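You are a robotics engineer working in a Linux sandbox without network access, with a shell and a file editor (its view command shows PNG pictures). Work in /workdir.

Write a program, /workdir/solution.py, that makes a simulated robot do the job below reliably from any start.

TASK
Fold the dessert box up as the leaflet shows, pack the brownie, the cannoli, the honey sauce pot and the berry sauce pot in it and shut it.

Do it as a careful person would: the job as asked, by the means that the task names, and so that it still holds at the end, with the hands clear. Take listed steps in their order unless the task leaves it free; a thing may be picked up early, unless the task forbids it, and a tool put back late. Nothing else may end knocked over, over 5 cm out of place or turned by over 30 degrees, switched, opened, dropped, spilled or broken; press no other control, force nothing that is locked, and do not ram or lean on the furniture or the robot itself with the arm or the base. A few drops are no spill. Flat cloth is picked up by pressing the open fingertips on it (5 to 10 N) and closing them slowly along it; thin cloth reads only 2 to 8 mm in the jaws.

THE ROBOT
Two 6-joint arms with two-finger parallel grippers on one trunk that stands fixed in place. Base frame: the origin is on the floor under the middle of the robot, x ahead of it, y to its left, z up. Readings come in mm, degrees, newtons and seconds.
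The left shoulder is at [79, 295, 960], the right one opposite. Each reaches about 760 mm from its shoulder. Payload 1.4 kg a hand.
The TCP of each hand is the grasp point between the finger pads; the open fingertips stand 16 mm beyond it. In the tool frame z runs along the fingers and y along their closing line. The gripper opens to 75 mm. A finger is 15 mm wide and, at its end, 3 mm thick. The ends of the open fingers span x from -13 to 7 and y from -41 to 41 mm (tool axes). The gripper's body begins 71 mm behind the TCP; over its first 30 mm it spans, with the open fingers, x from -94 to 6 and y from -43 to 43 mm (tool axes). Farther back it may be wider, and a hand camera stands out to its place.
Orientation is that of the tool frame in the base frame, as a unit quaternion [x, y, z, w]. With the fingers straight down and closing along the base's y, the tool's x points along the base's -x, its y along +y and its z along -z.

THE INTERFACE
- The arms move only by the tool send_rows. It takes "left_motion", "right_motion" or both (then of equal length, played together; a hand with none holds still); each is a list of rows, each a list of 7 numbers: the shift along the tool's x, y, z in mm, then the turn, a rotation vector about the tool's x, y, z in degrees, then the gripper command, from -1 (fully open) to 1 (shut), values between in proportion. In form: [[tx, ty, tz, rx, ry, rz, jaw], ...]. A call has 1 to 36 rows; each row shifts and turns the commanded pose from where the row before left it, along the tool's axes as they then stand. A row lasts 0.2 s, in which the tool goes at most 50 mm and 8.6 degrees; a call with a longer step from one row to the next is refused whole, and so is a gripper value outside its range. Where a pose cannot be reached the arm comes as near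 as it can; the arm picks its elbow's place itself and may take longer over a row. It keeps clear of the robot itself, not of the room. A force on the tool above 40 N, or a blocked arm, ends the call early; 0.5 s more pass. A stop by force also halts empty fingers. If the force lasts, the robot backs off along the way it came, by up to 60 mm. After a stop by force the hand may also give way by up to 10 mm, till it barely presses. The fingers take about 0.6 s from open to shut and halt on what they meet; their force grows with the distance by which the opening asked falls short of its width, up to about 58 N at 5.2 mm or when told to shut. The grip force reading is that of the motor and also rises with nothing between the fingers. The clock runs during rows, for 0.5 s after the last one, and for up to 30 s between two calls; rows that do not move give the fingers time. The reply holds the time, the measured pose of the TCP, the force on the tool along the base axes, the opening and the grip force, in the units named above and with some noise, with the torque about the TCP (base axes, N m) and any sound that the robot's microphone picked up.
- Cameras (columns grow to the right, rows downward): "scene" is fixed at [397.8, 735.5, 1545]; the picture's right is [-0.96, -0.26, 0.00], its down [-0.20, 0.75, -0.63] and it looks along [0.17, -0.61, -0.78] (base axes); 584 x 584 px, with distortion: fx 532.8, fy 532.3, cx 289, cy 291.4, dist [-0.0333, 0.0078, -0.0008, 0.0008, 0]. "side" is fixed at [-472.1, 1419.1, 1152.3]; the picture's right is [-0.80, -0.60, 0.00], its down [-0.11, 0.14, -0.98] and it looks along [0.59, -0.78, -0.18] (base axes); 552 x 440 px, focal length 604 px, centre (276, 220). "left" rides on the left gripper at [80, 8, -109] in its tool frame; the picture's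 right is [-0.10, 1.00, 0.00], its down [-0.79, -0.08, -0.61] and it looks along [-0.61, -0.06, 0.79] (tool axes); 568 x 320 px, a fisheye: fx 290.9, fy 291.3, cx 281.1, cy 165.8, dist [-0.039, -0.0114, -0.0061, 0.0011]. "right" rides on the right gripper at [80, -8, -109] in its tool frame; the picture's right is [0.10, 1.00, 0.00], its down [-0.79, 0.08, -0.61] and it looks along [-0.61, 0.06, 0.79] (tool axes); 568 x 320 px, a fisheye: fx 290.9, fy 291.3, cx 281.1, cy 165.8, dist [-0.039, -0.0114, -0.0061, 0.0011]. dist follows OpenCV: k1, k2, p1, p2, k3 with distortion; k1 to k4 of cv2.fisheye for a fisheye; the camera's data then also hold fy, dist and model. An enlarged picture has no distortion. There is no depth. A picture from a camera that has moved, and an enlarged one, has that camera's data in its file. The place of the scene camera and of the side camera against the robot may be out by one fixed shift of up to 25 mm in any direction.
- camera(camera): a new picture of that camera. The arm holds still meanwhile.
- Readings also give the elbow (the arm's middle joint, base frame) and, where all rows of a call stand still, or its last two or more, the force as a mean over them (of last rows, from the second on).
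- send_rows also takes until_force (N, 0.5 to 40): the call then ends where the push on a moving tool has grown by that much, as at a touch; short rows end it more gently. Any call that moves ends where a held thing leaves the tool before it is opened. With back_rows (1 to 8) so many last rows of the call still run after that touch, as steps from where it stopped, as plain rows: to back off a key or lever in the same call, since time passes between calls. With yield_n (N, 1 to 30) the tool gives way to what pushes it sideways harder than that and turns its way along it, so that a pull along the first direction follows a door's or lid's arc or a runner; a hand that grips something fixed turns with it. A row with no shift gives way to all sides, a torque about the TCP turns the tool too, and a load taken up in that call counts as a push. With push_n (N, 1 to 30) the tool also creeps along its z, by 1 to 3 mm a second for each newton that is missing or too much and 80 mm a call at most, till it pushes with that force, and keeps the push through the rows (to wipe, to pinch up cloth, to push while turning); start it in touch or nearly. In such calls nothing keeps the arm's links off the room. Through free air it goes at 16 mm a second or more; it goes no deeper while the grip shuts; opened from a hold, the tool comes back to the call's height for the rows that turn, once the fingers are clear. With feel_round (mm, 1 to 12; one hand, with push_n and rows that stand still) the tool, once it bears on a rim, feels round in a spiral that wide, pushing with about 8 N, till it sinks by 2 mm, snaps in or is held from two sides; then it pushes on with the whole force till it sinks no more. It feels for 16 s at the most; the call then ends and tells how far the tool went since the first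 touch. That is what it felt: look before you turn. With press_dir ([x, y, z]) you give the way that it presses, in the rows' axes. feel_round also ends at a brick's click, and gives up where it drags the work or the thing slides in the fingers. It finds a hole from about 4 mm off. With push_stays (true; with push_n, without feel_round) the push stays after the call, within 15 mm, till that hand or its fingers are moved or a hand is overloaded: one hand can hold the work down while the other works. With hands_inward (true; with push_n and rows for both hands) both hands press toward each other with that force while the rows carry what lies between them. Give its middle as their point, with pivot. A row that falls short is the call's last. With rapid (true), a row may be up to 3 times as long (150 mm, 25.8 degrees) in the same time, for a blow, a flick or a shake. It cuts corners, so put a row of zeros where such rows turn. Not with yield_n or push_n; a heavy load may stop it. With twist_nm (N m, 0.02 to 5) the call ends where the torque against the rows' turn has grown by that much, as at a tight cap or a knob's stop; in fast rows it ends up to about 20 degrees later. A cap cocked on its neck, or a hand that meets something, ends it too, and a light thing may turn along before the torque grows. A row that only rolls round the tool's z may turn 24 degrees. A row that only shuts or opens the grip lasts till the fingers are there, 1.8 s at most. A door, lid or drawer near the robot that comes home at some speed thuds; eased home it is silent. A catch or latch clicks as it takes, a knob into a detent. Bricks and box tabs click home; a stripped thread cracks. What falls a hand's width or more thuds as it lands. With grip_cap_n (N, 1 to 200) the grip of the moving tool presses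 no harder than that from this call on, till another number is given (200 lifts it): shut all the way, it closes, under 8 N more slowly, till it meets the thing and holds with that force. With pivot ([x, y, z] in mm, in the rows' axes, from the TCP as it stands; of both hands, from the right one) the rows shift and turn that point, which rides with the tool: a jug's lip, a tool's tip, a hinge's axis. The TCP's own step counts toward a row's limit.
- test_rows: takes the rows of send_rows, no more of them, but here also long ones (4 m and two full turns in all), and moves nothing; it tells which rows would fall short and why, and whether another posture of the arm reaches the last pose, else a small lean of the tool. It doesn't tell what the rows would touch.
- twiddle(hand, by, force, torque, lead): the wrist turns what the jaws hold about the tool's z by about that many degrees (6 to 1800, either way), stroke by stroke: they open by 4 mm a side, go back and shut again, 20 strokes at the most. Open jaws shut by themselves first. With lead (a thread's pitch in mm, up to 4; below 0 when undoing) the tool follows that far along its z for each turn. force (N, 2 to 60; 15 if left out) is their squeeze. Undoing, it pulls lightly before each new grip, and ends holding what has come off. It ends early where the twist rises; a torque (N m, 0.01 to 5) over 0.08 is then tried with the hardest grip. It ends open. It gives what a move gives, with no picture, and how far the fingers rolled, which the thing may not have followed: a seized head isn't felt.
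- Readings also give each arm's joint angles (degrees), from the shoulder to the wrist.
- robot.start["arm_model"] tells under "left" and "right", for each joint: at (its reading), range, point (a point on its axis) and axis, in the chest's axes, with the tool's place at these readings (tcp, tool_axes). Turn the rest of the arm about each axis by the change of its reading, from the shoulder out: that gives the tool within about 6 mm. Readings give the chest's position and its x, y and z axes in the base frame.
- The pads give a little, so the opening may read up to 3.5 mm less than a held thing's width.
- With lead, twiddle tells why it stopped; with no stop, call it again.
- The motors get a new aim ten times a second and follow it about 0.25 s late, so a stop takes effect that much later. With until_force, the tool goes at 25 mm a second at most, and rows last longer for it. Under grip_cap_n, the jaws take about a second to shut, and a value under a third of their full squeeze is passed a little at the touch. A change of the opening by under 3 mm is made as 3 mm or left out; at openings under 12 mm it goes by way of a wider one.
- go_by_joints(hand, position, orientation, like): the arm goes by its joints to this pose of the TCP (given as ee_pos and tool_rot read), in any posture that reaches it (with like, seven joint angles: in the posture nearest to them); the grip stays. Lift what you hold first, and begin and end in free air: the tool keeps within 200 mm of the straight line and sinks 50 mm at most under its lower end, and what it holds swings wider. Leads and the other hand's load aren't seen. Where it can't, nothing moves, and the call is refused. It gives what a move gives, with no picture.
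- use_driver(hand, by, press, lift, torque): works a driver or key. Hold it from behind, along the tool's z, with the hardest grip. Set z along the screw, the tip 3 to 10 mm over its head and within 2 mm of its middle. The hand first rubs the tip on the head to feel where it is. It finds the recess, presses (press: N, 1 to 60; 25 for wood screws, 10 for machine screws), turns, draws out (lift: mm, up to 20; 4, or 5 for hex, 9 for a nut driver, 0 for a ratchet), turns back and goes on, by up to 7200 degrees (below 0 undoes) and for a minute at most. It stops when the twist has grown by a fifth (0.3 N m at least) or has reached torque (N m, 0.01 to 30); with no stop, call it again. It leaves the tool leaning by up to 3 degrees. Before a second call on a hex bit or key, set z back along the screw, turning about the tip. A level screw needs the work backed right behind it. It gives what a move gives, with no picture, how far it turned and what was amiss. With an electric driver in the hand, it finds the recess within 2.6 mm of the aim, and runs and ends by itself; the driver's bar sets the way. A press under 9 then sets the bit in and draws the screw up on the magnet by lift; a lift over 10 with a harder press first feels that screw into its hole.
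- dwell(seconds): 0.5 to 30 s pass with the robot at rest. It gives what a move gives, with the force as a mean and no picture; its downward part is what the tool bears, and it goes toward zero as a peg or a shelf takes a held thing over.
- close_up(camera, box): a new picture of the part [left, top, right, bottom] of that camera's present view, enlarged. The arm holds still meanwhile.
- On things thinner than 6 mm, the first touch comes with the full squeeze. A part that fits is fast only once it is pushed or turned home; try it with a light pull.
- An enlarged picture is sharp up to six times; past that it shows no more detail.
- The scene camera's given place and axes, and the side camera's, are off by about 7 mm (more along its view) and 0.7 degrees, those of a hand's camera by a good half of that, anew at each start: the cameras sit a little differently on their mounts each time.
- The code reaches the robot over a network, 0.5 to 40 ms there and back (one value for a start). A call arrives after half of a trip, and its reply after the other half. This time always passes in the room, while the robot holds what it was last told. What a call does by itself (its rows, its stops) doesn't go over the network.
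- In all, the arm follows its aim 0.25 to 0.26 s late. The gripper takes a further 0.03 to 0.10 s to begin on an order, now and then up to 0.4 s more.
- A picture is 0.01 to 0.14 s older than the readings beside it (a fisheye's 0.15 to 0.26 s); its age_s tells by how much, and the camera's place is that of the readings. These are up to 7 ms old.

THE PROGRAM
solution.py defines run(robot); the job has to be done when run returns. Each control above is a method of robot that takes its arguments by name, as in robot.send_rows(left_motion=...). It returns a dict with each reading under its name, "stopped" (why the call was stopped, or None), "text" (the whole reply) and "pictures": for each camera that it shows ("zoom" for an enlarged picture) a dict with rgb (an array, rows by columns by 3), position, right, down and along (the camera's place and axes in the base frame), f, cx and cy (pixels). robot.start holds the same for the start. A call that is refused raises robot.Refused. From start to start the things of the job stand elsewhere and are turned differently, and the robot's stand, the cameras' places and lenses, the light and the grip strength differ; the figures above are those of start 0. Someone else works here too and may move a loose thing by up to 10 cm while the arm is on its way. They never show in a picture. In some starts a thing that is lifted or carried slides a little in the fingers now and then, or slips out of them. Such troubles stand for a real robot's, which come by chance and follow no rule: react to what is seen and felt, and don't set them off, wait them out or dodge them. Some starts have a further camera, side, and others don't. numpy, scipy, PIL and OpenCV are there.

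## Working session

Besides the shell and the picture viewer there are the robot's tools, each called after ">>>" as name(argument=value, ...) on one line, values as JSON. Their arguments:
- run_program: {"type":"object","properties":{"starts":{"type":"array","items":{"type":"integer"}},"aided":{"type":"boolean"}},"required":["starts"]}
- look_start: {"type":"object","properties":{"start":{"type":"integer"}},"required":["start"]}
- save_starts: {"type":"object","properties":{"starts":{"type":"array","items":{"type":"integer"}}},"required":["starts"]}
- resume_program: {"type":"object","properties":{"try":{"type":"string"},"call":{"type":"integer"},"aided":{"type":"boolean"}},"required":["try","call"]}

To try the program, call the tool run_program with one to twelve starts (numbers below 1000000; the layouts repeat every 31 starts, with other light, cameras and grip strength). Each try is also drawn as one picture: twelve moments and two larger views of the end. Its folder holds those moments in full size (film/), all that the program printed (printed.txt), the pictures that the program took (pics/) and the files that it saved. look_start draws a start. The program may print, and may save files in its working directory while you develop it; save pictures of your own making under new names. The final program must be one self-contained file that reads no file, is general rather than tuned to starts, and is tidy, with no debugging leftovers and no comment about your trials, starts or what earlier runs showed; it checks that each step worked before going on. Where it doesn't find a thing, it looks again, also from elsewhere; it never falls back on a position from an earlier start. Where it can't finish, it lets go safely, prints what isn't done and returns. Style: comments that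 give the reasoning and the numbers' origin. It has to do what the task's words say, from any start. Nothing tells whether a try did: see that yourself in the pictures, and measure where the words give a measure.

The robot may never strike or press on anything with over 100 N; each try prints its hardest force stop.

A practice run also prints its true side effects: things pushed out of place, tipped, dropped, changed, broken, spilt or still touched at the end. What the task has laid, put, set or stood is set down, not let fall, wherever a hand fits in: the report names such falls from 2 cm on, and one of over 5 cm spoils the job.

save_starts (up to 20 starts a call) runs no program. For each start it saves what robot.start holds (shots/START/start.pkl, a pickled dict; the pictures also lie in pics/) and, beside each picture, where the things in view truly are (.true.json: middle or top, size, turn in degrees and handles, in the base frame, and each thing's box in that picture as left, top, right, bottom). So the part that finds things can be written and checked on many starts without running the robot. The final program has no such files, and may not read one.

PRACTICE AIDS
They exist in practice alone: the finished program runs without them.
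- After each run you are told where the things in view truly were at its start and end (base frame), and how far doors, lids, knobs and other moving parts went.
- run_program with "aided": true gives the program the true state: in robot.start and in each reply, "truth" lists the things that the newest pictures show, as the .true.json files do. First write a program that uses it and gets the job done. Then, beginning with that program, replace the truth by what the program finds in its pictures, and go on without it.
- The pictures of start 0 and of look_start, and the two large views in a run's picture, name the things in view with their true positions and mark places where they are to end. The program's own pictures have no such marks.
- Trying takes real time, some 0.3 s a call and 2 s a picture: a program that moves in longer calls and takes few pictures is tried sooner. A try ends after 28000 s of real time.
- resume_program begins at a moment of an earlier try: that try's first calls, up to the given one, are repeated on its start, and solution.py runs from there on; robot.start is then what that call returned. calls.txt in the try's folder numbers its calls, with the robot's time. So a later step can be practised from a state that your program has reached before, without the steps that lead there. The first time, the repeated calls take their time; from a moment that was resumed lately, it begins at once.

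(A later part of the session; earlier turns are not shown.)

```bash
cd /workdir; cat dev/dbg.py dev/x_tools.py dev/e8.py dev/e10.py dev/e12.py dev/e13.py dev/e14.py; cat mk.sh
```

```text
import pickle, os, time, glob
np.set_printoptions(precision=1, suppress=True, linewidth=200)
SH={'front wall':'F','back wall':'B','right front ear':'rfe','left front ear':'lfe','right back ear':'rbe','left back ear':'lbe','right outer wall':'rO','left outer wall':'lO','right wall top':'rT','left wall top':'lT','right inner wall':'rI','left inner wall':'lI','lid':'lid','tuck flap':'tuck','right lid wing':'rw','left lid wing':'lw'}
LONG={'F':'front','B':'back','lid':'lid','tuck':'flap'}
for n in ('left','right'): LONG.update({n[0]+k:n+' '+v for k,v in dict(fe='front ear',be='back ear',O='outer',T='top',I='inner',w='wing').items()})
def angles(r): return {SH.get(t['name'][12:],t['name']):t['now'] for t in r.get('truth',[]) if 'now' in t}
def truth(r,thr=0.8,only=None):
    b=[t for t in r.get('truth',[]) if t['name']=='dessert box']
    if not b: return ''
    t=b[0]
    global _LB; cur='box(%d,%d,%d,y%d,t%s) '%(*t['centre'],t['yaw']+90,t['tilt']); out='' if cur==globals().get('_LB') and only else cur; _LB=cur
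    return out+' '.join('%s=%.0f'%kv for kv in sorted(angles(r).items()) if abs(kv[1])>thr and (only is None or kv[0] in only))
def montage(ims,name,cols=3,size=440):
    ims=[cv2.resize(i,(size,int(size*i.shape[0]/i.shape[1])),interpolation=cv2.INTER_AREA) for i in ims]
    H=max(i.shape[0] for i in ims); ims=[np.pad(i,((0,H-i.shape[0]),(0,0),(0,0))) for i in ims]
    for k,i in enumerate(ims): cv2.putText(i,str(k),(4,20),0,0.7,(255,255,0),2)
    cols=min(cols,len(ims))
    while len(ims)%cols: ims.append(np.zeros_like(ims[0]))
    cv2.imwrite(name+'.png',np.vstack([np.hstack(ims[i:i+cols]) for i in range(0,len(ims),cols)])[:,:,::-1])
def dzoom(robot,view,cam,pt,half):
    u=view.project(np.array([pt],float))[0]; h=half*view.f[0]/np.linalg.norm(np.array(pt)-view.p); H,W=view.rgb.shape[:2]
    r=robot.close_up(camera=cam,box=[float(max(0,u[0]-h)),float(max(0,u[1]-h)),float(min(W,u[0]+h)),float(min(H,u[1]+h))])
    return r['pictures']['zoom']
def startno():
    import re
    return int(re.findall(r'start(\d+)',os.getcwd())[-1])
class Count:
    def __init__(s,robot): s.r=robot; s.n=0; s.start=robot.start; s.Refused=robot.Refused
    def __getattr__(s,k):
        f=getattr(s.r,k)
        def g(**kw): s.n+=1; s.last=f(**kw); return s.last
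        return g
LAB=None
class Lab:
    """stages with checkpoints; truth stands in for vision"""
    def __init__(s,robot):
        global LAB; LAB=s
        s.robot=robot=Count(robot); s.ims=[]; s.done=None; s.only=None
        t=robot.start.get('time_s',0)
        if t>0.01:
            fs=sorted(glob.glob('/workdir/dev/ck/%d_*.pkl'%startno()),key=os.path.getmtime)
            fs=[f for f in fs if abs(float(f.split('_')[-1][:-4])-t)<0.6]
            ck=pickle.load(open(fs[-1],'rb')); s.start=ck['start']; cur=robot.start; robot.start=s.start; s.g=Rig(robot); s.g.reply=cur
            for a in s.g.arms: a.__dict__.update(ck[a.name]); a.read(cur)
            s.box=Box(*ck['xya'],ck['angles']); s.done=ck['done']; robot.n=ck['n']; s.mem=ck['mem']
        else:
            s.start=robot.start; s.g=Rig(robot); s.box=Box(0,0,0); s.sense(); s.mem={}
            cal='/workdir/dev/cal%d.pkl'%startno()
            s.g.move({a:[parked(a)] for a in s.g.arms},240)
            if os.path.exists(cal):
                for a in s.g.arms: a.errors=pickle.load(open(cal,'rb'))[a.name]
            else:
                for a in s.g.arms[::-1]: survey(s.g,a,s.box)
                pickle.dump({a.name:a.errors for a in s.g.arms},open(cal,'wb'))
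        s.cams={c:View(s.start['pictures'][c]) for c in ('scene','side') if c in s.start['pictures']}
    def sense(s):
        r=s.g.reply; b=[t for t in r['truth'] if t['name']=='dessert box'][0]
        s.box=Box(b['centre'][0],b['centre'][1],b['yaw']+90,{**s.box.angles,**{LONG[k]:v for k,v in angles(r).items()}})
        return s.box
    def mark(s,name):
        os.makedirs('/workdir/dev/ck',exist_ok=True); t=s.g.reply['time_s']
        if 'left_ee_pos' not in s.robot.last: s.g.reply=s.robot.dwell(seconds=0.5); t=s.g.reply['time_s']
        ck=dict(start=s.start,xya=s.box.xya,angles=s.box.angles,done=name,n=s.robot.n,mem=s.mem,**{a.name:{k:v for k,v in a.__dict__.items() if k!='views'} for a in s.g.arms})
        pickle.dump(ck,open('/workdir/dev/ck/%d_%s_%.1f.pkl'%(startno(),name,t),'wb')); print('## %s: call %d t %.1f'%(name,s.robot.n,t),truth(s.g.reply))
    def play(s,*stages):
        names=[f.__name__ for f in stages]
        for f in stages[names.index(s.done)+1 if s.done else 0:]:
            f(s); s.mark(f.__name__)
    def go(s,arm,path,tag=None,speed=150,finger=None,**kw):
        s.g.move({arm:path},speed,**kw)
        if tag is not None: s.rep(arm,tag,finger)
    def rep(s,arm,tag='',finger=None):
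        r=s.g.reply
        print('%.0f'%r['time_s'],tag,arm.name[0],s.box.tip(arm,finger).round(),'F',(arm.felt@s.box.R).round(),'w',arm.width,truth(r,only=s.only))
    def shot(s,p,half=150,cam='side'):
        if cam not in s.cams: cam='scene'
        s.ims.append(dzoom(s.robot,s.cams[cam],cam,s.box(p),half)['rgb']); montage(s.ims,'m')
LOG=[]; STRICT=True
def note(g):
    r=g.reply; LOG.append(dict(r={k:v for k,v in r.items() if k not in('pictures',)},aim={a.name:a.aim for a in g.arms},goal={a.name:a.goal for a in g.arms},force={a.name:a.force for a in g.arms})); pickle.dump(LOG,open('log.pkl','wb'))
    extra=[x for x in r['text'].split('\n') if not x.startswith(('left_','right_','chest','time_s','left joints','right joints','stops so far'))]
    if extra: print('  !!',r['time_s'],*extra)
    if STRICT and ('out of reach' in r['text'] or r.get('stopped')): raise SystemExit('stop')
def trace(arm,extra):
    L=LAB; print('%.0f'%L.g.reply['time_s'],'  push',L.box.tip(arm,getattr(L,'finger',None)).round(),'w%.0f'%arm.width,'e',((arm.pose()[0]-arm.true(arm.goal)[0])@L.box.R).round(),'f',(arm.force[:3]@L.box.R).round(),truth(L.g.reply,only=L.only))
def held(L,worker,path,boxes,points,H=20,first=True):
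    g=L.g; holder=g.other(worker); steps=follow(worker,path); assert steps,'worker unreachable'
    work=Sweep(worker,steps); t=time.time(); sc,pt,R=plan_hold(holder,L.box,points,work,boxes)
    print('hold',round(sc),pt,(R[:,2]*100).round(),(R[:,0]*100).round(),'work room',round(work.room),round(work.to_room()),'t',round(time.time()-t,1))
    if sc<-15: raise Failed('no hold')
    hold(g,holder,L.box,pt,R,H); L.rep(holder,'hold')
    if first: travel(g,worker,path[0],L.box)
def pick(arm,paths,other=None,boxes=None,panels=None,floor=-30):
    best=-np.inf,None
    for k,(price,path) in enumerate(paths):
        if 20-price<=best[0]: continue
        steps=follow(arm,path)
        if steps:
            sw=Sweep(arm,steps); parts=[2*(sw.room-6),sw.to_room()-5,sw.to_arm(other) if other else 99,sw.to_box(boxes,panels,4)+10 if boxes else 99]; sc=min(20,*parts)-price
            if sc>best[0]: best=sc,k,np.round(parts)
    print('pick',*best); assert best[1] is not None and best[0]>floor,'unreachable'
    return best[1]
def tool(out,tilt,side=1,aside=0,along=0):
    """fingers point inward (against out) by tilt, closing in that plane"""
    ax=cross(Z,out); return rot(Z,aside)@rot(ax,tilt)@rot(out,along)@axes(-Z,side*ax)
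def real(): return 'FAKE' not in globals()
def carry(L,arm,to,y=40):
    g=L.g; b=L.box; lean=b.angles['front']-90
    def path(R,b): 
        pt=np.array([-64,y,1.4])+rot(Y,lean)@[0,0,25]
        return [b.pose(pt-70*R[:,2],R,36),b.pose(pt,R,36)]+[Box(*(b.xya+t*(np.array(to)-b.xya))).pose(pt,R,3,jaw=0) for t in np.linspace(0,1,9)]
    opts=[(abs(a)/10,tool(-X,-lean,s,0,a)) for s in (1,-1) for a in (0,-15,15,-30,30)]
    R=opts[pick(arm,[(c,path(R,b)) for c,R in opts])][1]; P=path(R,b)
    park(g,g.other(arm),b); travel(g,arm,P[0],b); g.move({arm:P[1:2]},120); g.move({arm:P[2:3]},60,grip_cap_n=30,wait=3); L.rep(arm,'pinch')
    L.go(arm,P[3:],'drag',90,wait=1); p=P[-1][0]; R=P[-1][1]
    g.move({arm:[(p-2*R[:,2],R,36),(p-4*R[:,2],R,36),(p-6*R[:,2],R,36),(p-75*R[:,2],R,36)]},150); L.box=Box(*to,b.angles); L.sense()
def land(L,arm,pose,point,finger,height=(40,14,4)):
    """pose(shift) -> path entry; come down in stages, making up for the error read on the way"""
    bias=np.zeros(3)
    for h in height:
        L.g.move({arm:[pose(bias+h*Z)]},200 if h==height[0] else 70)
        err=L.box.tip(arm,finger)-point-h*Z; print('   land',h,err)
        bias[:2]-=0.8*err[:2]
    return bias
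def front(L):
    g=L.g; l=g.left; b=L.box; L.only=['F']
    h=np.array([-62,60,CARD]); u=-X; ax=cross(u,Z); R0=axes(-Z,Y)
    def pose(a,gap,H=0,shift=0,jaw=None): return b.pose(h+shift,rot(ax,a)@R0,gap,-u,-H*Z,jaw)
    g.move({l:[pose(-3,75,0,90*Z)]},240)
    bias=land(L,l,lambda d:pose(-3,75,0,d+2*X),h+2*X,-u)
    L.go(l,[pose(-3,75,4,bias+2*X),pose(-3,75,22,bias+2*X)],'press',40,-u)
    h=L.box.tip(l,-u); h[2]=CARD
    for k,(C,top) in enumerate([(10,36),(14,38),(20,38),(20,38),(20,38)]):
        L.go(l,[pose(-3,l.width-5,22,jaw=0)],'close',60,-u,wait=4,grip_cap_n=C)
        w=l.width
        if w<10: break
        L.go(l,[pose(top,w,22,jaw=0)],'roll',60,-u)
        if l.width<10: break
        L.go(l,[pose(top,l.width,22,jaw=75),pose(-3,min(75,l.width+12),22,jaw=75)],'back',80,-u)
    L.shot([-64,60,30],100)
def lean(L):
    g=L.g; l=g.left; b=L.sense(); L.only=['F']; R0=axes(-Z,Y)
    def pose(a,H=0,up=0,jaw=0): return b.pose(np.array([-64,60,0])+rot(Y,a)@[0,0,4+up],rot(Y,a)@R0,3,None,-H*Z,jaw)
    L.go(l,[pose(0,6)],'pinch',60,grip_cap_n=40,wait=2)
    for a in (12,23):
        L.go(l,[pose(a,6)],'lean%d'%a,60,wait=1)
    L.go(l,[pose(5,6),pose(5,0,jaw=60),pose(0,0,100,jaw=60)],'free',100)
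    g.reply=L.robot.dwell(seconds=3); L.rep(l,'3s')
def run(robot):
    Lab(robot).play(front,lean)
def front(L): L.box.angles['front']=50
def drag(L,to,y=60,lean=-20):
    g=L.g; l=g.left; b=L.box; R=rot(Y,lean)@axes(-Z,Y); pt=np.array([-64,y,2])+rot(Y,lean)@[0,0,8]
    g.move({l:[b.pose(pt,R,3,jaw=0)]},60,grip_cap_n=35,wait=1); b=L.sense()
    path=[Box(*(b.xya+t*(np.array(to)-b.xya))).pose(pt,R,3,jaw=0) for t in np.linspace(0,1,9)[1:]]
    L.go(l,path,'drag',70,wait=1); L.box=Box(*to,b.angles); L.sense()
def move1(L):
    L.only=['F']; drag(L,(390,150,75) if startno()==21 else (380,100,75))
def over(L):
    g=L.g; l,r=g.arms; b=L.box; R=axes(-Z,Y); y=60
    def pose(a,f=None):
        f=max(0,a-45)/9 if f is None else f; rad=np.interp(a,[90,120],[40,48])
        p=np.array([-64,y,1.4])+rot(Y,a)@[-rad,0,-1.4]
        if a<90: p=np.array([-65.4-65*cos(a),y,40])
        return b.pose(p,R,30,-X,rot(Y,max(a,90))@[0,0,f])
    g.move({l:[(*l.true(l.goal)[:2],40),pose(60,0)]},100)
    held(L,l,[pose(a) for a in (60,90,130,170)],[b.folded({'front':a}) for a in (60,130,170)],[(45,20),(45,0),(45,-30),(45,-60)],first=False)
    g.push(l,[[pose(a-10),pose(a)] for a in (95,115,135,150,165,178,178)])
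    g.reply=L.robot.dwell(seconds=3); L.rep(l,'3s',-X)
    L.go(l,[pose(a,f) for a,f in ((150,5),(120,2),(95,0))]+[b.pose([-80,y,100],R,30,-X)],'rest',200); lift_off(g,r); L.box.angles['front']=90; L.sense()
def hook(L):
    g=L.g; l,r=g.arms; b=L.box; L.only=['B','lid','tuck','lw']
    n=unit([0.92,0.38,0]); R=rot(cross(Z,n),12)@axes(-Z,cross(Z,n))
    def state(a): return b.folded({'back':a,'lid':0.72*a})
    def pose(a,C=8,out=0,up=0,down=0):
        f=state(a); p=b.local(f.on('lid',[245,104,0]))+out*n+(up-np.interp(a,[8,40],[0,20]))*Z
        return b.pose(p,R,75,n,-C*n-down*Z+Z*np.interp(a,[0,20,50],[0,2,0]))
    held(L,l,[pose(0,0,12,45)]+[pose(a) for a in (0,20,40,58)],[state(a) for a in (0,30,58)],[(25,10),(20,-20),(10,-50)],22)
    g.move({l:[pose(0,0,12,12)]},120); L.rep(l,'above',n)
    L.go(l,[pose(0,0,12),pose(0,0,12,down=3),pose(0,8,down=3)],'in',40,n); L.shot([245,104,20],70)
    for a,C in ((6,8),(14,7),(25,5),(40,4),(58,4)):
        L.go(l,[pose(a-4,C),pose(a,C)],'lift%d'%a,100,n)
    g.reply=L.robot.dwell(seconds=5); L.rep(l,'5s',n); L.shot([80,0,100],200)
    L.go(l,[pose(45,0),pose(35,0,20),pose(35,0,30,90)],'off',150,n); L.box=state(35); L.sense()
def run(robot):
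    Lab(robot).play(front,move1,over,hook)
def front(L): L.box.angles['front']=50
def move1(L):
    L.box=Box(390,146,75,L.box.angles); l=L.g.left; L.g.move({l:[L.box.pose([-64,60,60],axes(-Z,Y),3)]})
def pick(arm,paths,other=None):
    best=-np.inf,None
    for k,(price,path) in enumerate(paths):
        steps=follow(arm,path)
        if steps:
            sw=Sweep(arm,steps); sc=min(20,2*(sw.room-6),sw.to_room()+10,sw.to_arm(other) if other else 99)-price
            if sc>best[0]: best=sc,k
    print('pick',best); assert best[1] is not None,'unreachable'
    return best[1]
def tool(out,tilt,side=1,aside=0,along=0):
    """fingers point inward (against out) by tilt, closing in that plane"""
    ax=cross(Z,out); return rot(Z,aside)@rot(ax,tilt)@rot(out,along)@axes(-Z,side*ax)
def rhold(L):
    g=L.g; l,r=g.arms; b=L.box; L.only=['F']
    p,R=l.true(l.goal)[:2]; g.move({l:[(p-3*R[:,2],R,40),(p-6*R[:,2],R,40),(p-9*R[:,2],R,40),(p-70*R[:,2],R,40)]},150); b=L.sense()
    pt=np.array([-22,0,CARD]); opts=[(abs(a)/10,tool(-X,33,s,0,a)) for s in (1,-1) for a in (0,-15,15)]
    R=opts[pick(r,[(c,[b.pose(pt,R,0)]) for c,R in opts])][1]; hold(g,r,b,pt,R,21); L.rep(r,'hold')
def hook(L):
    g=L.g; l,r=g.arms; b=L.sense(); L.only=['B','lid','tuck']
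    def state(a): return b.folded({'back':np.interp(a,[0,12,25],[0,8,11]),'lid':a,'flap':min(5,0.3*a)})
    def pose(R,a,C=8,out=0,up=0,down=0):
        f=state(a); p=b.local(f.on('flap',[314.8,10,0]))+out*X+up*Z
        return b.pose(p,R,75,X,b.R.T@f.frame('flap')[0]@[-C,0,min(1.2,a/8)]-down*Z)
    opts=[(abs(a)/10,tool(X,10,s,0,a)) for s in (1,-1) for a in (0,-15,15,-25,25)]
    R=opts[pick(l,[(c,[pose(R,0,0,12,45)]+[pose(R,a) for a in (0,20,50)]+[pose(R,20,0,30,0)]) for c,R in opts],resting(r))][1]
    travel(g,l,pose(R,0,0,14,45),b)
    g.move({l:[pose(R,0,0,14,12)]},120); L.rep(l,'above',X)
    L.go(l,[pose(R,0,0,12),pose(R,0,0,12,down=3)],'down',40,X)
    L.go(l,[pose(R,0,0,0,down=3),pose(R,0,8,down=2)],'in',40,X)
    for a,C in ((6,8),(14,7.5),(28,7),(45,6)):
        L.go(l,[pose(R,a*0.75,C),pose(R,a,C)],'lift%d'%a,150,X)
    g.reply=L.robot.dwell(seconds=3); L.rep(l,'3s',X)
    L.go(l,[pose(R,35,1),pose(R,22,0,10),pose(R,20,0,30,0)],'off',200,X); L.box=b.folded({'lid':20}); L.sense()
    if L.box.angles['lid']<10 and 'FAKE' not in globals(): raise SystemExit
def plough(L):
    g=L.g; l,r=g.arms; b=L.box; L.only=['B','lid','tuck']; y=0
    def at(R,x,z,f=(0,0,0)): return b.pose([x,y,z],R,0,None,f)
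    def edge(R,a,out=0):
        p=b.local(b.folded({'back':max(0,a-20)*0.2,'lid':a-max(0,a-20)*0.2,'flap':3}).on('flap',[314.8,y,0]))
        return b.pose(p+out*X+40*R[:,2],R,0)
    def arc(R,a,f=None):
        p=np.array([64,y,1.4])+rot(-Y,a)@[np.interp(a,[20,70],[66,50]),0,-3]
        return b.pose(p,R,0,None,rot(-Y,a)@[-np.interp(a,[0,40,80],[9,6,0]),0,np.interp(a,[0,14,60],[0,5,7]) if f is None else f])
    def parts(o):
        H,R=tool(X,42,o[0],0,o[1]),tool(X,48,o[0],0,o[2])
        return [[edge(H,17,45)],[edge(H,17,10),edge(H,30),edge(H,42),edge(H,55),edge(H,68),edge(H,78)],[at(H,147,110),at(R,143,22)],[at(R,143,3),at(R,143,3,[0,0,-1]),at(R,131,3,[-3,0,-1]),at(R,131,3,[-9,0,-1])],[arc(R,8),arc(R,16)],[arc(R,28),arc(R,40)],[arc(R,55),arc(R,70)],[arc(R,85),arc(R,100)],[arc(R,115),arc(R,134)],[arc(R,134)]]
    opts=[(abs(a)/10+abs(c)/4,(s,a,c)) for s in (1,-1) for a in (0,-15,15,-30,30,-42,42) for c in (0,a/2)]
    o=opts[pick(l,[(c,[p[-1] for p in parts(R)]) for c,R in opts],resting(r))][1]; P=parts(o); R=tool(X,48,o[0],0,o[2]); print(o)
    travel(g,l,P[0][0],b)
    for k in (1,2,3,4,5):
        L.go(l,P[k],'s%d'%k,[0,200,200,35,70,70][k])
        if k in (3,5): L.shot([120,0,40],110)
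    if L.sense().angles['back']<20 and 'FAKE' not in globals(): raise SystemExit
    g.push(l,P[6:])
    L.shot([30,0,80],180); g.reply=L.robot.dwell(seconds=5); L.rep(l,'5s')
    L.go(l,[arc(R,105,4),arc(R,80,0),at(R,150,50)],'off',200)
    p,R=r.true(r.goal)[:2]; g.move({r:[(p,R),(p-90*R[:,2],R)]},200); L.box=b.folded({'back':75,'lid':0}); L.sense(); L.shot([30,0,80],220)
    if L.box.angles['back']<45 and 'FAKE' not in globals(): raise SystemExit
def over(L):
    g=L.g; l,r=g.arms; b=L.box; y=-15; L.only=['F','B','lid','lfe']
    def path(R,angles):
        out=[]
        for a in angles:
            f=max(0,a-45)/7.5
            p=np.array([-64,y,1.4])+rot(Y,a)@[-43,0,-4]
            if a<90: p=np.array([np.interp(a,[20,45,90],[-135,-112,-68]),y,np.interp(a,[45,90],[22,38])])
            out.append(b.pose(p,R,0,None,rot(Y,max(a,75))@[0,0,f]))
        return out
    opts=[(abs(a)/10,tool(-X,38,s,0,a)) for s in (1,-1) for a in (0,-20,20)]
    R=opts[pick(r,[(c,path(R,(20,60,90,135))) for c,R in opts])][1]
    held(L,r,path(R,(20,60,90,135)),[b.folded({'front':a}) for a in (60,130)],[(25,20),(25,40),(15,55)])
    g.push(r,[path(R,a) for a in ((45,70,90),(100,115),(125,138),(138,))])
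    g.reply=L.robot.dwell(seconds=7); L.rep(r,'7s')
    p=path(R,(115,90,70)); g.move({r:[p[0],p[1][:3],p[2][:3],(p[2][0]-70*p[2][1][:,2],p[2][1])]},200); lift_off(g,l,90); L.box=b.folded({'front':80}); L.sense()
def run(robot):
    Lab(robot).play(front,move1,rhold,hook,plough,over)
def over(L):
    L.box=Box(404,150,75,{**L.box.angles,'front':79,'back':68})
def move2(L):
    L.only=['F','B']; carry(L,L.g.left,(386,152,0))
def ear_path(b,name,wall,o):
    s=SIDES[name]; e=1 if wall=='back' else -1; key='%s %s ear'%(name,wall)
    def pose(a,f,out=0):
        st=b.folded({key:a,wall:b.angles[wall]+np.interp(a,[0,25,90,125],[0,8,0,-4])})
        p=b.local(st.on(key,[e*95,s*143,-3-out]))
        back=np.interp(a,[0,125],[8,-20]) if e>0 else np.interp(a,[0,125],[-25,-15])
        R=rot(Y,back+o[2])@rot(-s*X,np.interp(a,[0,125],[o[1],32]))@rot(Z,s*o[0])@DOWN
        return b.pose(p,R,0,None,b.R.T@st.frame(key)[0]@[0,0,f])
    p=pose(0,0,22); return [(p[0]-45*p[1][:,2],*p[1:]),p,pose(0,0),pose(25,2),pose(55,2.5),pose(85,3),pose(110,3),pose(130,3.5),pose(100,1),pose(70,0),pose(60,0,25)]
def ears(L,name):
    g=L.g; b=L.box; arm=getattr(g,name); L.only=['F','B',name[0]+'fe',name[0]+'be',name[0]+'w','lid']; s=SIDES[name]; P=[]
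    for wall in ('front','back'):
        opts=[(abs(r)/30+abs(t-40)/5+abs(k)/3,(r,t,k)) for r in (0,-30,30,-60) for t in (40,30,50) for k in (0,-12)]
        o=opts[pick(arm,[(c,ear_path(b,name,wall,o)[:8]) for c,o in opts],None,[b],['lid','back',name+' wing'])][1]; print(o); P.append(ear_path(b,name,wall,o))
    held(L,arm,P[0][2:8]+P[1][2:8],[b],[(0,-s*y) for y in (20,40,60)],15,first=False)
    for p,wall in zip(P,('front','back')):
        travel(g,arm,p[0],L.box); g.move({arm:p[1:3]},150); L.go(arm,p[3:5],'55',100); L.go(arm,p[5:8],'130',100)
        g.reply=L.robot.dwell(seconds=5); L.rep(arm,'5s'); L.shot([0,s*100,40],130)
        L.go(arm,p[8:],'off',200); L.box.angles['%s %s ear'%(name,wall)]=65; L.sense()
def lears(L): ears(L,'left')
def run(robot):
    Lab(robot).play(over,move2,lears)
def lears(L):
    L.box=Box(387,150,1,{**L.box.angles,'front':70,'back':56,'left front ear':86,'left back ear':77})
def roll_parts(b,s,o,x=-5):
    u=s*Y; ax=cross(u,Z)
    def at(y,z,tilt=48,gap=0,f=(0,0),jaw=None): return b.pose([x,s*y,z],tool(u,tilt,o[0],0,o[1]),gap,u,[0,s*f[0],f[1]],jaw)
    def arc(a,gap=0):
        p=np.array([x,s*103,1.4])+rot(ax,a)@[0,s*np.interp(a,[20,70],[67,46]),-2]
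        return b.pose(p,tool(u,48,o[0],0,o[1]),gap,u,rot(ax,a)@[0,-s*np.interp(a,[0,30,60],[8,5,0]),np.interp(a,[0,14,60],[0,3.5,3.5])])
    return [[at(250,40)],[at(225,18),at(190,16)],[at(185,3),at(185,3,f=(0,-1)),at(173,3,f=(-3,-1)),at(173,3,f=(-8,-1))],[arc(8),arc(16),arc(28),arc(40)],[arc(52),arc(65,20)],[arc(78,45),arc(85,68)],
            [at(106,47,30,64,(-3.5,0))],[at(106,47,14,58,(-3.5,-1))],[at(106,46,0,54,(-3.5,-2))],[at(106,35,0,48,(-3.5,-2))],[at(106,25,0,38,(-3.5,-2))],[at(106,20,0,22,(-3,-1))],[at(105,20,0,9,(-2,0),0)],[at(112,25,0,30),at(112,100,0,30)]]
def roll_plan(L,name,other=None):
    b=L.box; s=SIDES[name]; arm=getattr(L.g,name)
    opts=[(abs(abs(a)-20)/10,(k,a)) for k in (1,-1) for a in (20,-20,30,-30,10,-10)]
    o=opts[pick(arm,[(c,[p[-1] for p in roll_parts(b,s,o)]) for c,o in opts],other,[b.folded({'back':88})],['lid',name+' wing'])][1]; print(o); return roll_parts(b,s,o)
def curl(L,name):
    g=L.g; b=L.sense(); s=SIDES[name]; arm=getattr(g,name); c=name[0]; L.only=['F','B',c+'O',c+'T',c+'I']; u=s*Y
    def state(a): return b.folded({name+' outer':min(3,a/5),name+' top':a-min(a/2,16),name+' inner':min(a/2,16)})
    def pose(R,a,C=8,out=0,up=0,down=0):
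        f=state(a); p=b.local(f.on(name+' inner',[0,s*239.4,1]))+out*u+up*Z
        return b.pose(p,R,60,u,b.R.T@f.frame(name+' inner')[0]@[0,-s*C,min(1.2,a/12)]-down*Z)
    opts=[(abs(a)/10,tool(u,10,k,0,a)) for k in (1,-1) for a in (0,-15,15,-25,25)]
    R=opts[pick(arm,[(c,[pose(R,0,0,12,45)]+[pose(R,a) for a in (0,45,90)]) for c,R in opts],None,[b],['lid',name+' wing'])][1]
    h=g.other(arm)
    if h.force.any(): lift_off(g,h,30); b=L.sense()
    held(L,arm,[pose(R,0),pose(R,60)]+[p[-1] for p in roll_plan(L,name)],[b],[(0,-s*y) for y in (25,40,55)],20,first=False); b=L.sense()
    travel(g,arm,pose(R,0,0,14,45),b)
    g.move({arm:[pose(R,0,0,14,12)]},120)
    L.go(arm,[pose(R,0,0,12),pose(R,0,0,12,down=3)],None,35,u)
    L.go(arm,[pose(R,0,0,0,down=3),pose(R,0,8,down=2)],'in',40,u)
    L.go(arm,[pose(R,a,C) for a,C in ((7,8),(15,8),(25,8),(35,7.5),(47,7),(60,7))],'lift',70,u)
    g.reply=L.robot.dwell(seconds=3); L.rep(arm,'3s',u)
    L.go(arm,[pose(R,45,0),pose(R,30,0,15,5),pose(R,30,0,25,30)],'off',200,u); L.box=b.folded({name+' top':25}); L.sense()
    if real() and L.box.angles[name+' top']+L.box.angles[name+' inner']<15: raise SystemExit
def rollover(L,name):
    g=L.g; b=L.sense(); s=SIDES[name]; arm=getattr(g,name); c=name[0]; L.only=['F','B',c+'O',c+'T',c+'I',c+'fe',c+'be']; u=s*Y
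    P=roll_plan(L,name,resting(g.other(arm)))
    travel(g,arm,P[0][0],b)
    for k in (1,2,3): L.go(arm,P[k],'s%d'%k if k==3 else None,[0,150,35,70][k],u,grip_cap_n=25)
    if real() and L.sense().angles[name+' outer']<15: L.shot([0,s*150,30],100); raise SystemExit
    L.finger=u; g.push(arm,P[4:13],70); g.reply=L.robot.dwell(seconds=1); L.rep(arm,'end',u); L.shot([0,s*100,40],110,'scene')
    L.go(arm,P[13],'off',150,u); L.shot([0,s*100,40],110,'scene')
def lcurl(L): curl(L,'left')
def lroll(L): rollover(L,'left')
def run(robot):
    Lab(robot).play(lears,lcurl,lroll)
#!/bin/bash
cd /workdir/dev; cat c[0-9]_*.py dbg.py x_tools.py "$@" > ../solution.py; python3 -m py_compile ../solution.py
```

>>> resume_program(try="032_start21", call=91, aided=true)

```text
start 21: the program ran to its end; ended at 212 s after 16 calls; force stops 0; side effects: dessert box is still touched; picture: runs/034_start21/film.png
truly, at the start (base frame, mm): dessert box middle [386.0, 152.0, 741.0], turned -87.0 degrees; brownie middle [471.0, -182.0, 762.0], turned -103.0 degrees; dessert box inside top [390.0, 152.0, 743.0], turned -87.0 degrees; cannoli middle [546.0, -178.0, 763.0], turned -91.0 degrees; honey sauce pot middle [399.0, -141.0, 762.0], turned -95.0 degrees; berry sauce pot middle [329.0, -190.0, 762.0], turned -95.0 degrees; dessert box front wall middle [290.0, 147.0, 741.0], turned to 0.0 degrees (shut 90.0, open 0.0); dessert box right front ear middle [297.0, 19.0, 741.0], turned to -0.0 degrees (shut 90.0, open 0.0); dessert box right outer wall middle [392.0, 16.0, 741.0], turned to 0.0 degrees (shut 90.0, open 0.0); dessert box left front ear middle [284.0, 276.0, 741.0], turned to -0.0 degrees (shut 90.0, open 0.0); dessert box left outer wall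 middle [379.0, 288.0, 741.0], turned to 0.0 degrees (shut 90.0, open 0.0); dessert box right wall top middle [394.0, -20.0, 741.0], turned to 0.0 degrees (shut 90.0, open 0.0); dessert box back wall middle [482.0, 157.0, 741.0], turned to -0.0 degrees (shut 90.0, open 0.0); dessert box left wall top middle [378.0, 324.0, 741.0], turned to 0.0 degrees (shut 90.0, open 0.0); dessert box right inner wall middle [396.0, -55.0, 741.0], turned to 0.0 degrees (shut 90.0, open 0.0); dessert box right back ear middle [487.0, 28.0, 741.0], turned to 0.0 degrees (shut 90.0, open 0.0)
truly, at the end (base frame, mm): dessert box middle [387.0, 150.0, 741.0], turned -89.0 degrees; brownie middle [471.0, -182.0, 762.0], turned -103.0 degrees; dessert box inside top [391.0, 150.0, 743.0], turned -89.0 degrees; cannoli middle [546.0, -179.0, 763.0], turned -91.0 degrees; honey sauce pot middle [399.0, -141.0, 762.0], turned -95.0 degrees; berry sauce pot middle [329.0, -191.0, 762.0], turned -95.0 degrees; dessert box left front ear middle [336.0, 251.0, 781.0], turned to 85.8 degrees (shut 90.0, open 0.0); dessert box left outer wall middle [384.0, 286.0, 741.0], turned to -0.0 degrees (shut 90.0, open 0.0); dessert box left wall top middle [383.0, 322.0, 742.0], turned to 14.5 degrees (shut 90.0, open 0.0); dessert box front wall middle [312.0, 148.0, 772.0], turned to 69.5 degrees (shut 90.0, open 0.0); dessert box left inner wall middle [382.0, 356.0, 752.0], turned to 1.5 degrees (shut 90.0, open 0.0); dessert box left back ear middle [442.0, 258.0, 783.0], turned to 77.2 degrees (shut 90.0, open 0.0); dessert box back wall middle [469.0, 152.0, 769.0], turned to 56.2 degrees (shut 90.0, open 0.0); dessert box right outer wall middle [390.0, 14.0, 742.0], turned to 0.3 degrees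 (shut 90.0, open 0.0); dessert box right front ear middle [315.0, 20.0, 771.0], turned to -1.2 degrees (shut 90.0, open 0.0); dessert box right back ear middle [471.0, 24.0, 768.0], turned to 0.5 degrees (shut 90.0, open 0.0)
truly, parts that move: dessert box front wall turns from 90 (shut) to 0 (open) degrees: 0 at the start, 0 to 69.5 on the way, 69.5 at the end; dessert box right front ear turns from 90 (shut) to 0 (open) degrees: -0 at the start, -1.2 to -0 on the way, -1.2 at the end; dessert box right outer wall turns from 90 (shut) to 0 (open) degrees: 0 at the start, 0 to 0.3 on the way, 0.3 at the end; dessert box left front ear turns from 90 (shut) to 0 (open) degrees: -0 at the start, -0 to 85.8 on the way, 85.8 at the end; dessert box left outer wall turns from 90 (shut) to 0 (open) degrees: 0 at the start, 0 to 0 on the way, -0 at the end; dessert box right wall top turns from 90 (shut) to 0 (open) degrees: 0 at the start, 0 to 0 on the way, 0 at the end; dessert box back wall turns from 90 (shut) to 0 (open) degrees: -0 at the start, -0 to 56.2 on the way, 56.2 at the end; dessert box left wall top turns from 90 (shut) to 0 (open) degrees: 0 at the start, 0 to 36.6 on the way, 14.5 at the end
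pick 20.0 0 [73. 48. 99. 55.]
pick 15.093520206131643 3 [45. 16. 99. 36.]
(1, -30)
hold 24 [  0.  -25.    2.8] [ 29.  37. -88.] [-78.  62.  -0.] work room 29 21 t 0.2
192 hold r [ -1. -22.  -1.] F [-7. -6. 25.] w 0.0 box(387,150,741,y1,t0) B=56 F=70
198 in l [ -2. 240.   0.] F [4. 8. 0.] w 60.5 B=56 F=70
200 lift l [ -2. 202.  61.] F [ 2.  3. -3.] w 60.0 B=56 F=70 lI=10 lT=37
204 3s l [ -2. 202.  61.] F [ 2.  3. -3.] w 60.0 B=56 F=70 lI=2 lT=16
205 off l [  5. 248.  70.] F [-1. -1. -3.] w 59.9 B=56 F=70 lI=2 lT=16
## lcurl: call 102 t 204.9 box(387,150,741,y1,t0) B=56 F=70 lI=2 lT=16 lbe=77 lfe=86 rfe=-1
pick 15.093520206131643 3 [45. 16. 33. 36.]
(1, -30)
212 s3 l [-19. 127.  46.] F [ 3.  4. -2.] w 0.0 B=56 F=70 lI=2 lT=14 lbe=77 lfe=86
```

View /workdir/runs/034_start21/film.png

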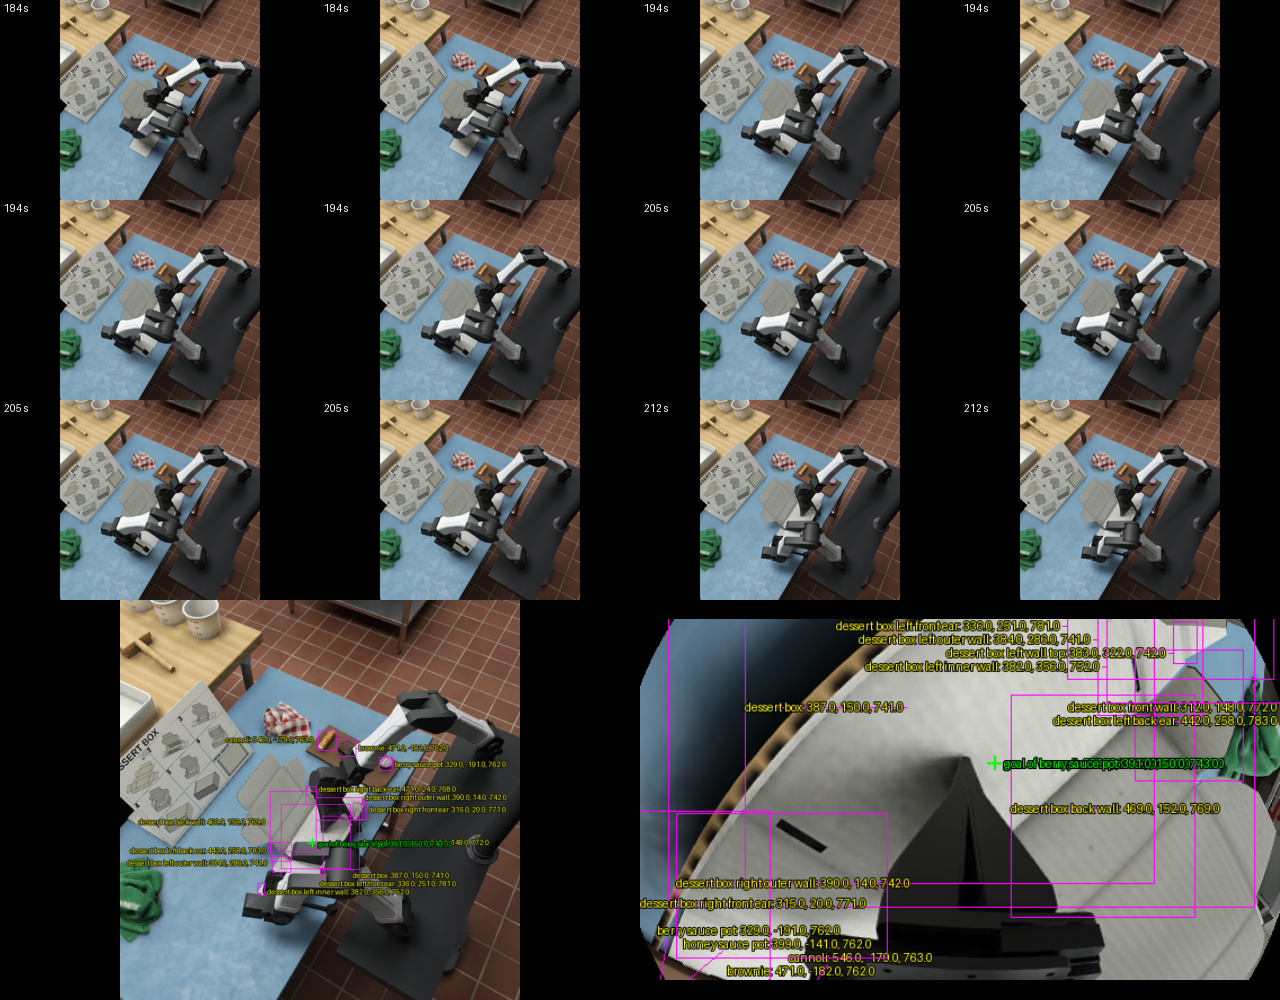

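```bash
cd /workdir; python3 dev/lg.py 034_start21 190 215; cat dev/lg.py; cat dev/fake.py; ls runs/034_start21 runs/034_start21/film
```

```text
191.9 box(387,150,741,y1,t0) B=56 F=70 lbe=77 lfe=86 rfe=-1
194.4 box(387,150,741,y1,t0) B=56 F=70 lbe=77 lfe=86 rfe=-1
195.4 box(387,150,741,y1,t0) B=56 F=70 lbe=77 lfe=86 rfe=-1
196.5 box(387,150,741,y1,t0) B=56 F=70 lbe=77 lfe=86 rfe=-1
197.9 box(387,150,741,y1,t0) B=56 F=70 lbe=77 lfe=86 rfe=-1
200.0 box(387,150,741,y1,t0) B=56 F=70 lI=10 lT=37 lbe=77 lfe=86 rfe=-1
204.9 box(387,150,741,y1,t0) B=56 F=70 lI=2 lT=16 lbe=77 lfe=86 rfe=-1
207.7 box(387,150,741,y1,t0) B=56 F=70 lI=2 lT=16 lfe=86 rfe=-1
209.0 box(387,150,741,y1,t0) B=56 F=70 lI=2 lT=12 lbe=77 lfe=86 rfe=-1
210.8 box(387,150,741,y1,t0) B=56 F=70 lI=2 lT=11 lbe=77 lfe=86 rfe=-1
212.1 box(387,150,741,y1,t0) B=56 F=70 lI=2 lT=14 lbe=77 lfe=86 rfe=-1
import pickle,sys
exec(open('/workdir/dev/dbg.py').read().split('def montage')[0].replace('np.set_printoptions(precision=1, suppress=True, linewidth=200)',''))
L=pickle.load(open('/workdir/runs/%s/log.pkl'%sys.argv[1],'rb'))
a,b=(float(sys.argv[2]),float(sys.argv[3])) if len(sys.argv)>2 else (0,1e9)
for e in L:
    if a<=e['r']['time_s']<=b: print(e['r']['time_s'],truth(e['r']))
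"""Ideal kinematic stand-in: catches reach errors before a real try."""
import sys,pickle,json,glob,os
import numpy as np
ns={}; exec(compile(open('/workdir/solution.py').read(),'solution.py','exec'),ns)
s=int(sys.argv[1]); st=pickle.load(open(f'/workdir/shots/{s%31}/start.pkl','rb'))
st['truth']=json.load(open(f'/workdir/shots/{s%31}/pics/000_scene.true.json'))['things']
from scipy.spatial.transform import Rotation as Rot
class R:
    class Refused(Exception): pass
    start=st
    def __init__(s): s.a={h:ns['Arm'](h,st) for h in('left','right')}; s.r=dict(st); s.r['text']='time_s'; s.n=0
    def send_rows(s,**k):
        s.r=dict(s.r); s.n+=1
        for h,a in s.a.items():
            rows=k.get(h+'_motion')
            if not rows: continue
            p=np.array(s.r[h+'_ee_pos']); Q=ns['from_quat'](s.r[h+'_tool_rot']); n=len(rows)
            for w in rows:
                assert np.linalg.norm(w[:3])<=50 and np.linalg.norm(w[3:6])<=8.6
                p=p+Q@w[:3]; Q=Q@ns['turn'](w[3:6]); q=a.solve(p+16*Q[:,2],Q,a.q)
                if q is None: print('  FAKE unreachable',h,p,a.q)
                else: a.q=q
            s.r[h+'_ee_pos']=list(p); s.r[h+'_tool_rot']=list(Rot.from_matrix(Q).as_quat()); s.r[h+'_joint angles']=list(np.insert(a.q,2,0)); s.r[h+'_grip_width']=(1-rows[-1][6])*37.5
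            d=ns['between'](*[ns['arm_balls'](v,v.q,40) for v in s.a.values()])
            if d<12: print('  FAKE arms near',h,round(d),'call',s.n); 
        s.r['time_s']+=0.2*n+0.5; return s.r
    def dwell(s,seconds): s.r['time_s']+=seconds; return s.r
    def camera(s,camera): return s.r
    def close_up(s,camera,box): return dict(s.r,pictures={'zoom':st['pictures']['scene']})
ns['startno']=lambda:s; ns['montage']=lambda *a,**k:None
if 'Lab' in ns:
    ns['Lab'].mark=lambda *a:None; ns['trace']=lambda *a:None; ns['Arm'].missing=lambda s:np.zeros(3); ns['FAKE']=1; ns['STIFF']=ns['STIFF']*1e4
    if len(sys.argv)<3: ns['Lab'].rep=lambda *a,**k:None; ns['print']=lambda *a,**k:None
    ns['survey']=lambda *a:None; s0=ns['Lab'].sense; ns['Lab'].sense=lambda L:s0(L) if not L.box.xya.any() else L.box; ex=os.path.exists
    ns['pickle']=type('P',(),dict(load=staticmethod(lambda f:dict(left=np.zeros(18),right=np.zeros(18))),dump=staticmethod(lambda *a:None)))
    ns['open']=lambda *a:None
os.chdir('/tmp'); r=R(); ns['run'](r); print('fake ok',s,round(r.r['time_s']),'s',r.n,'calls')
runs/034_start21:
calls.txt
film
film.png
log.pkl
m.png
pics
printed.txt
solution.py

runs/034_start21/film:
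00_184s.png
01_184s.png
02_194s.png
03_194s.png
04_194s.png
05_194s.png
06_205s.png
07_205s.png
08_205s.png
09_205s.png
10_212s.png
11_212s.png
```

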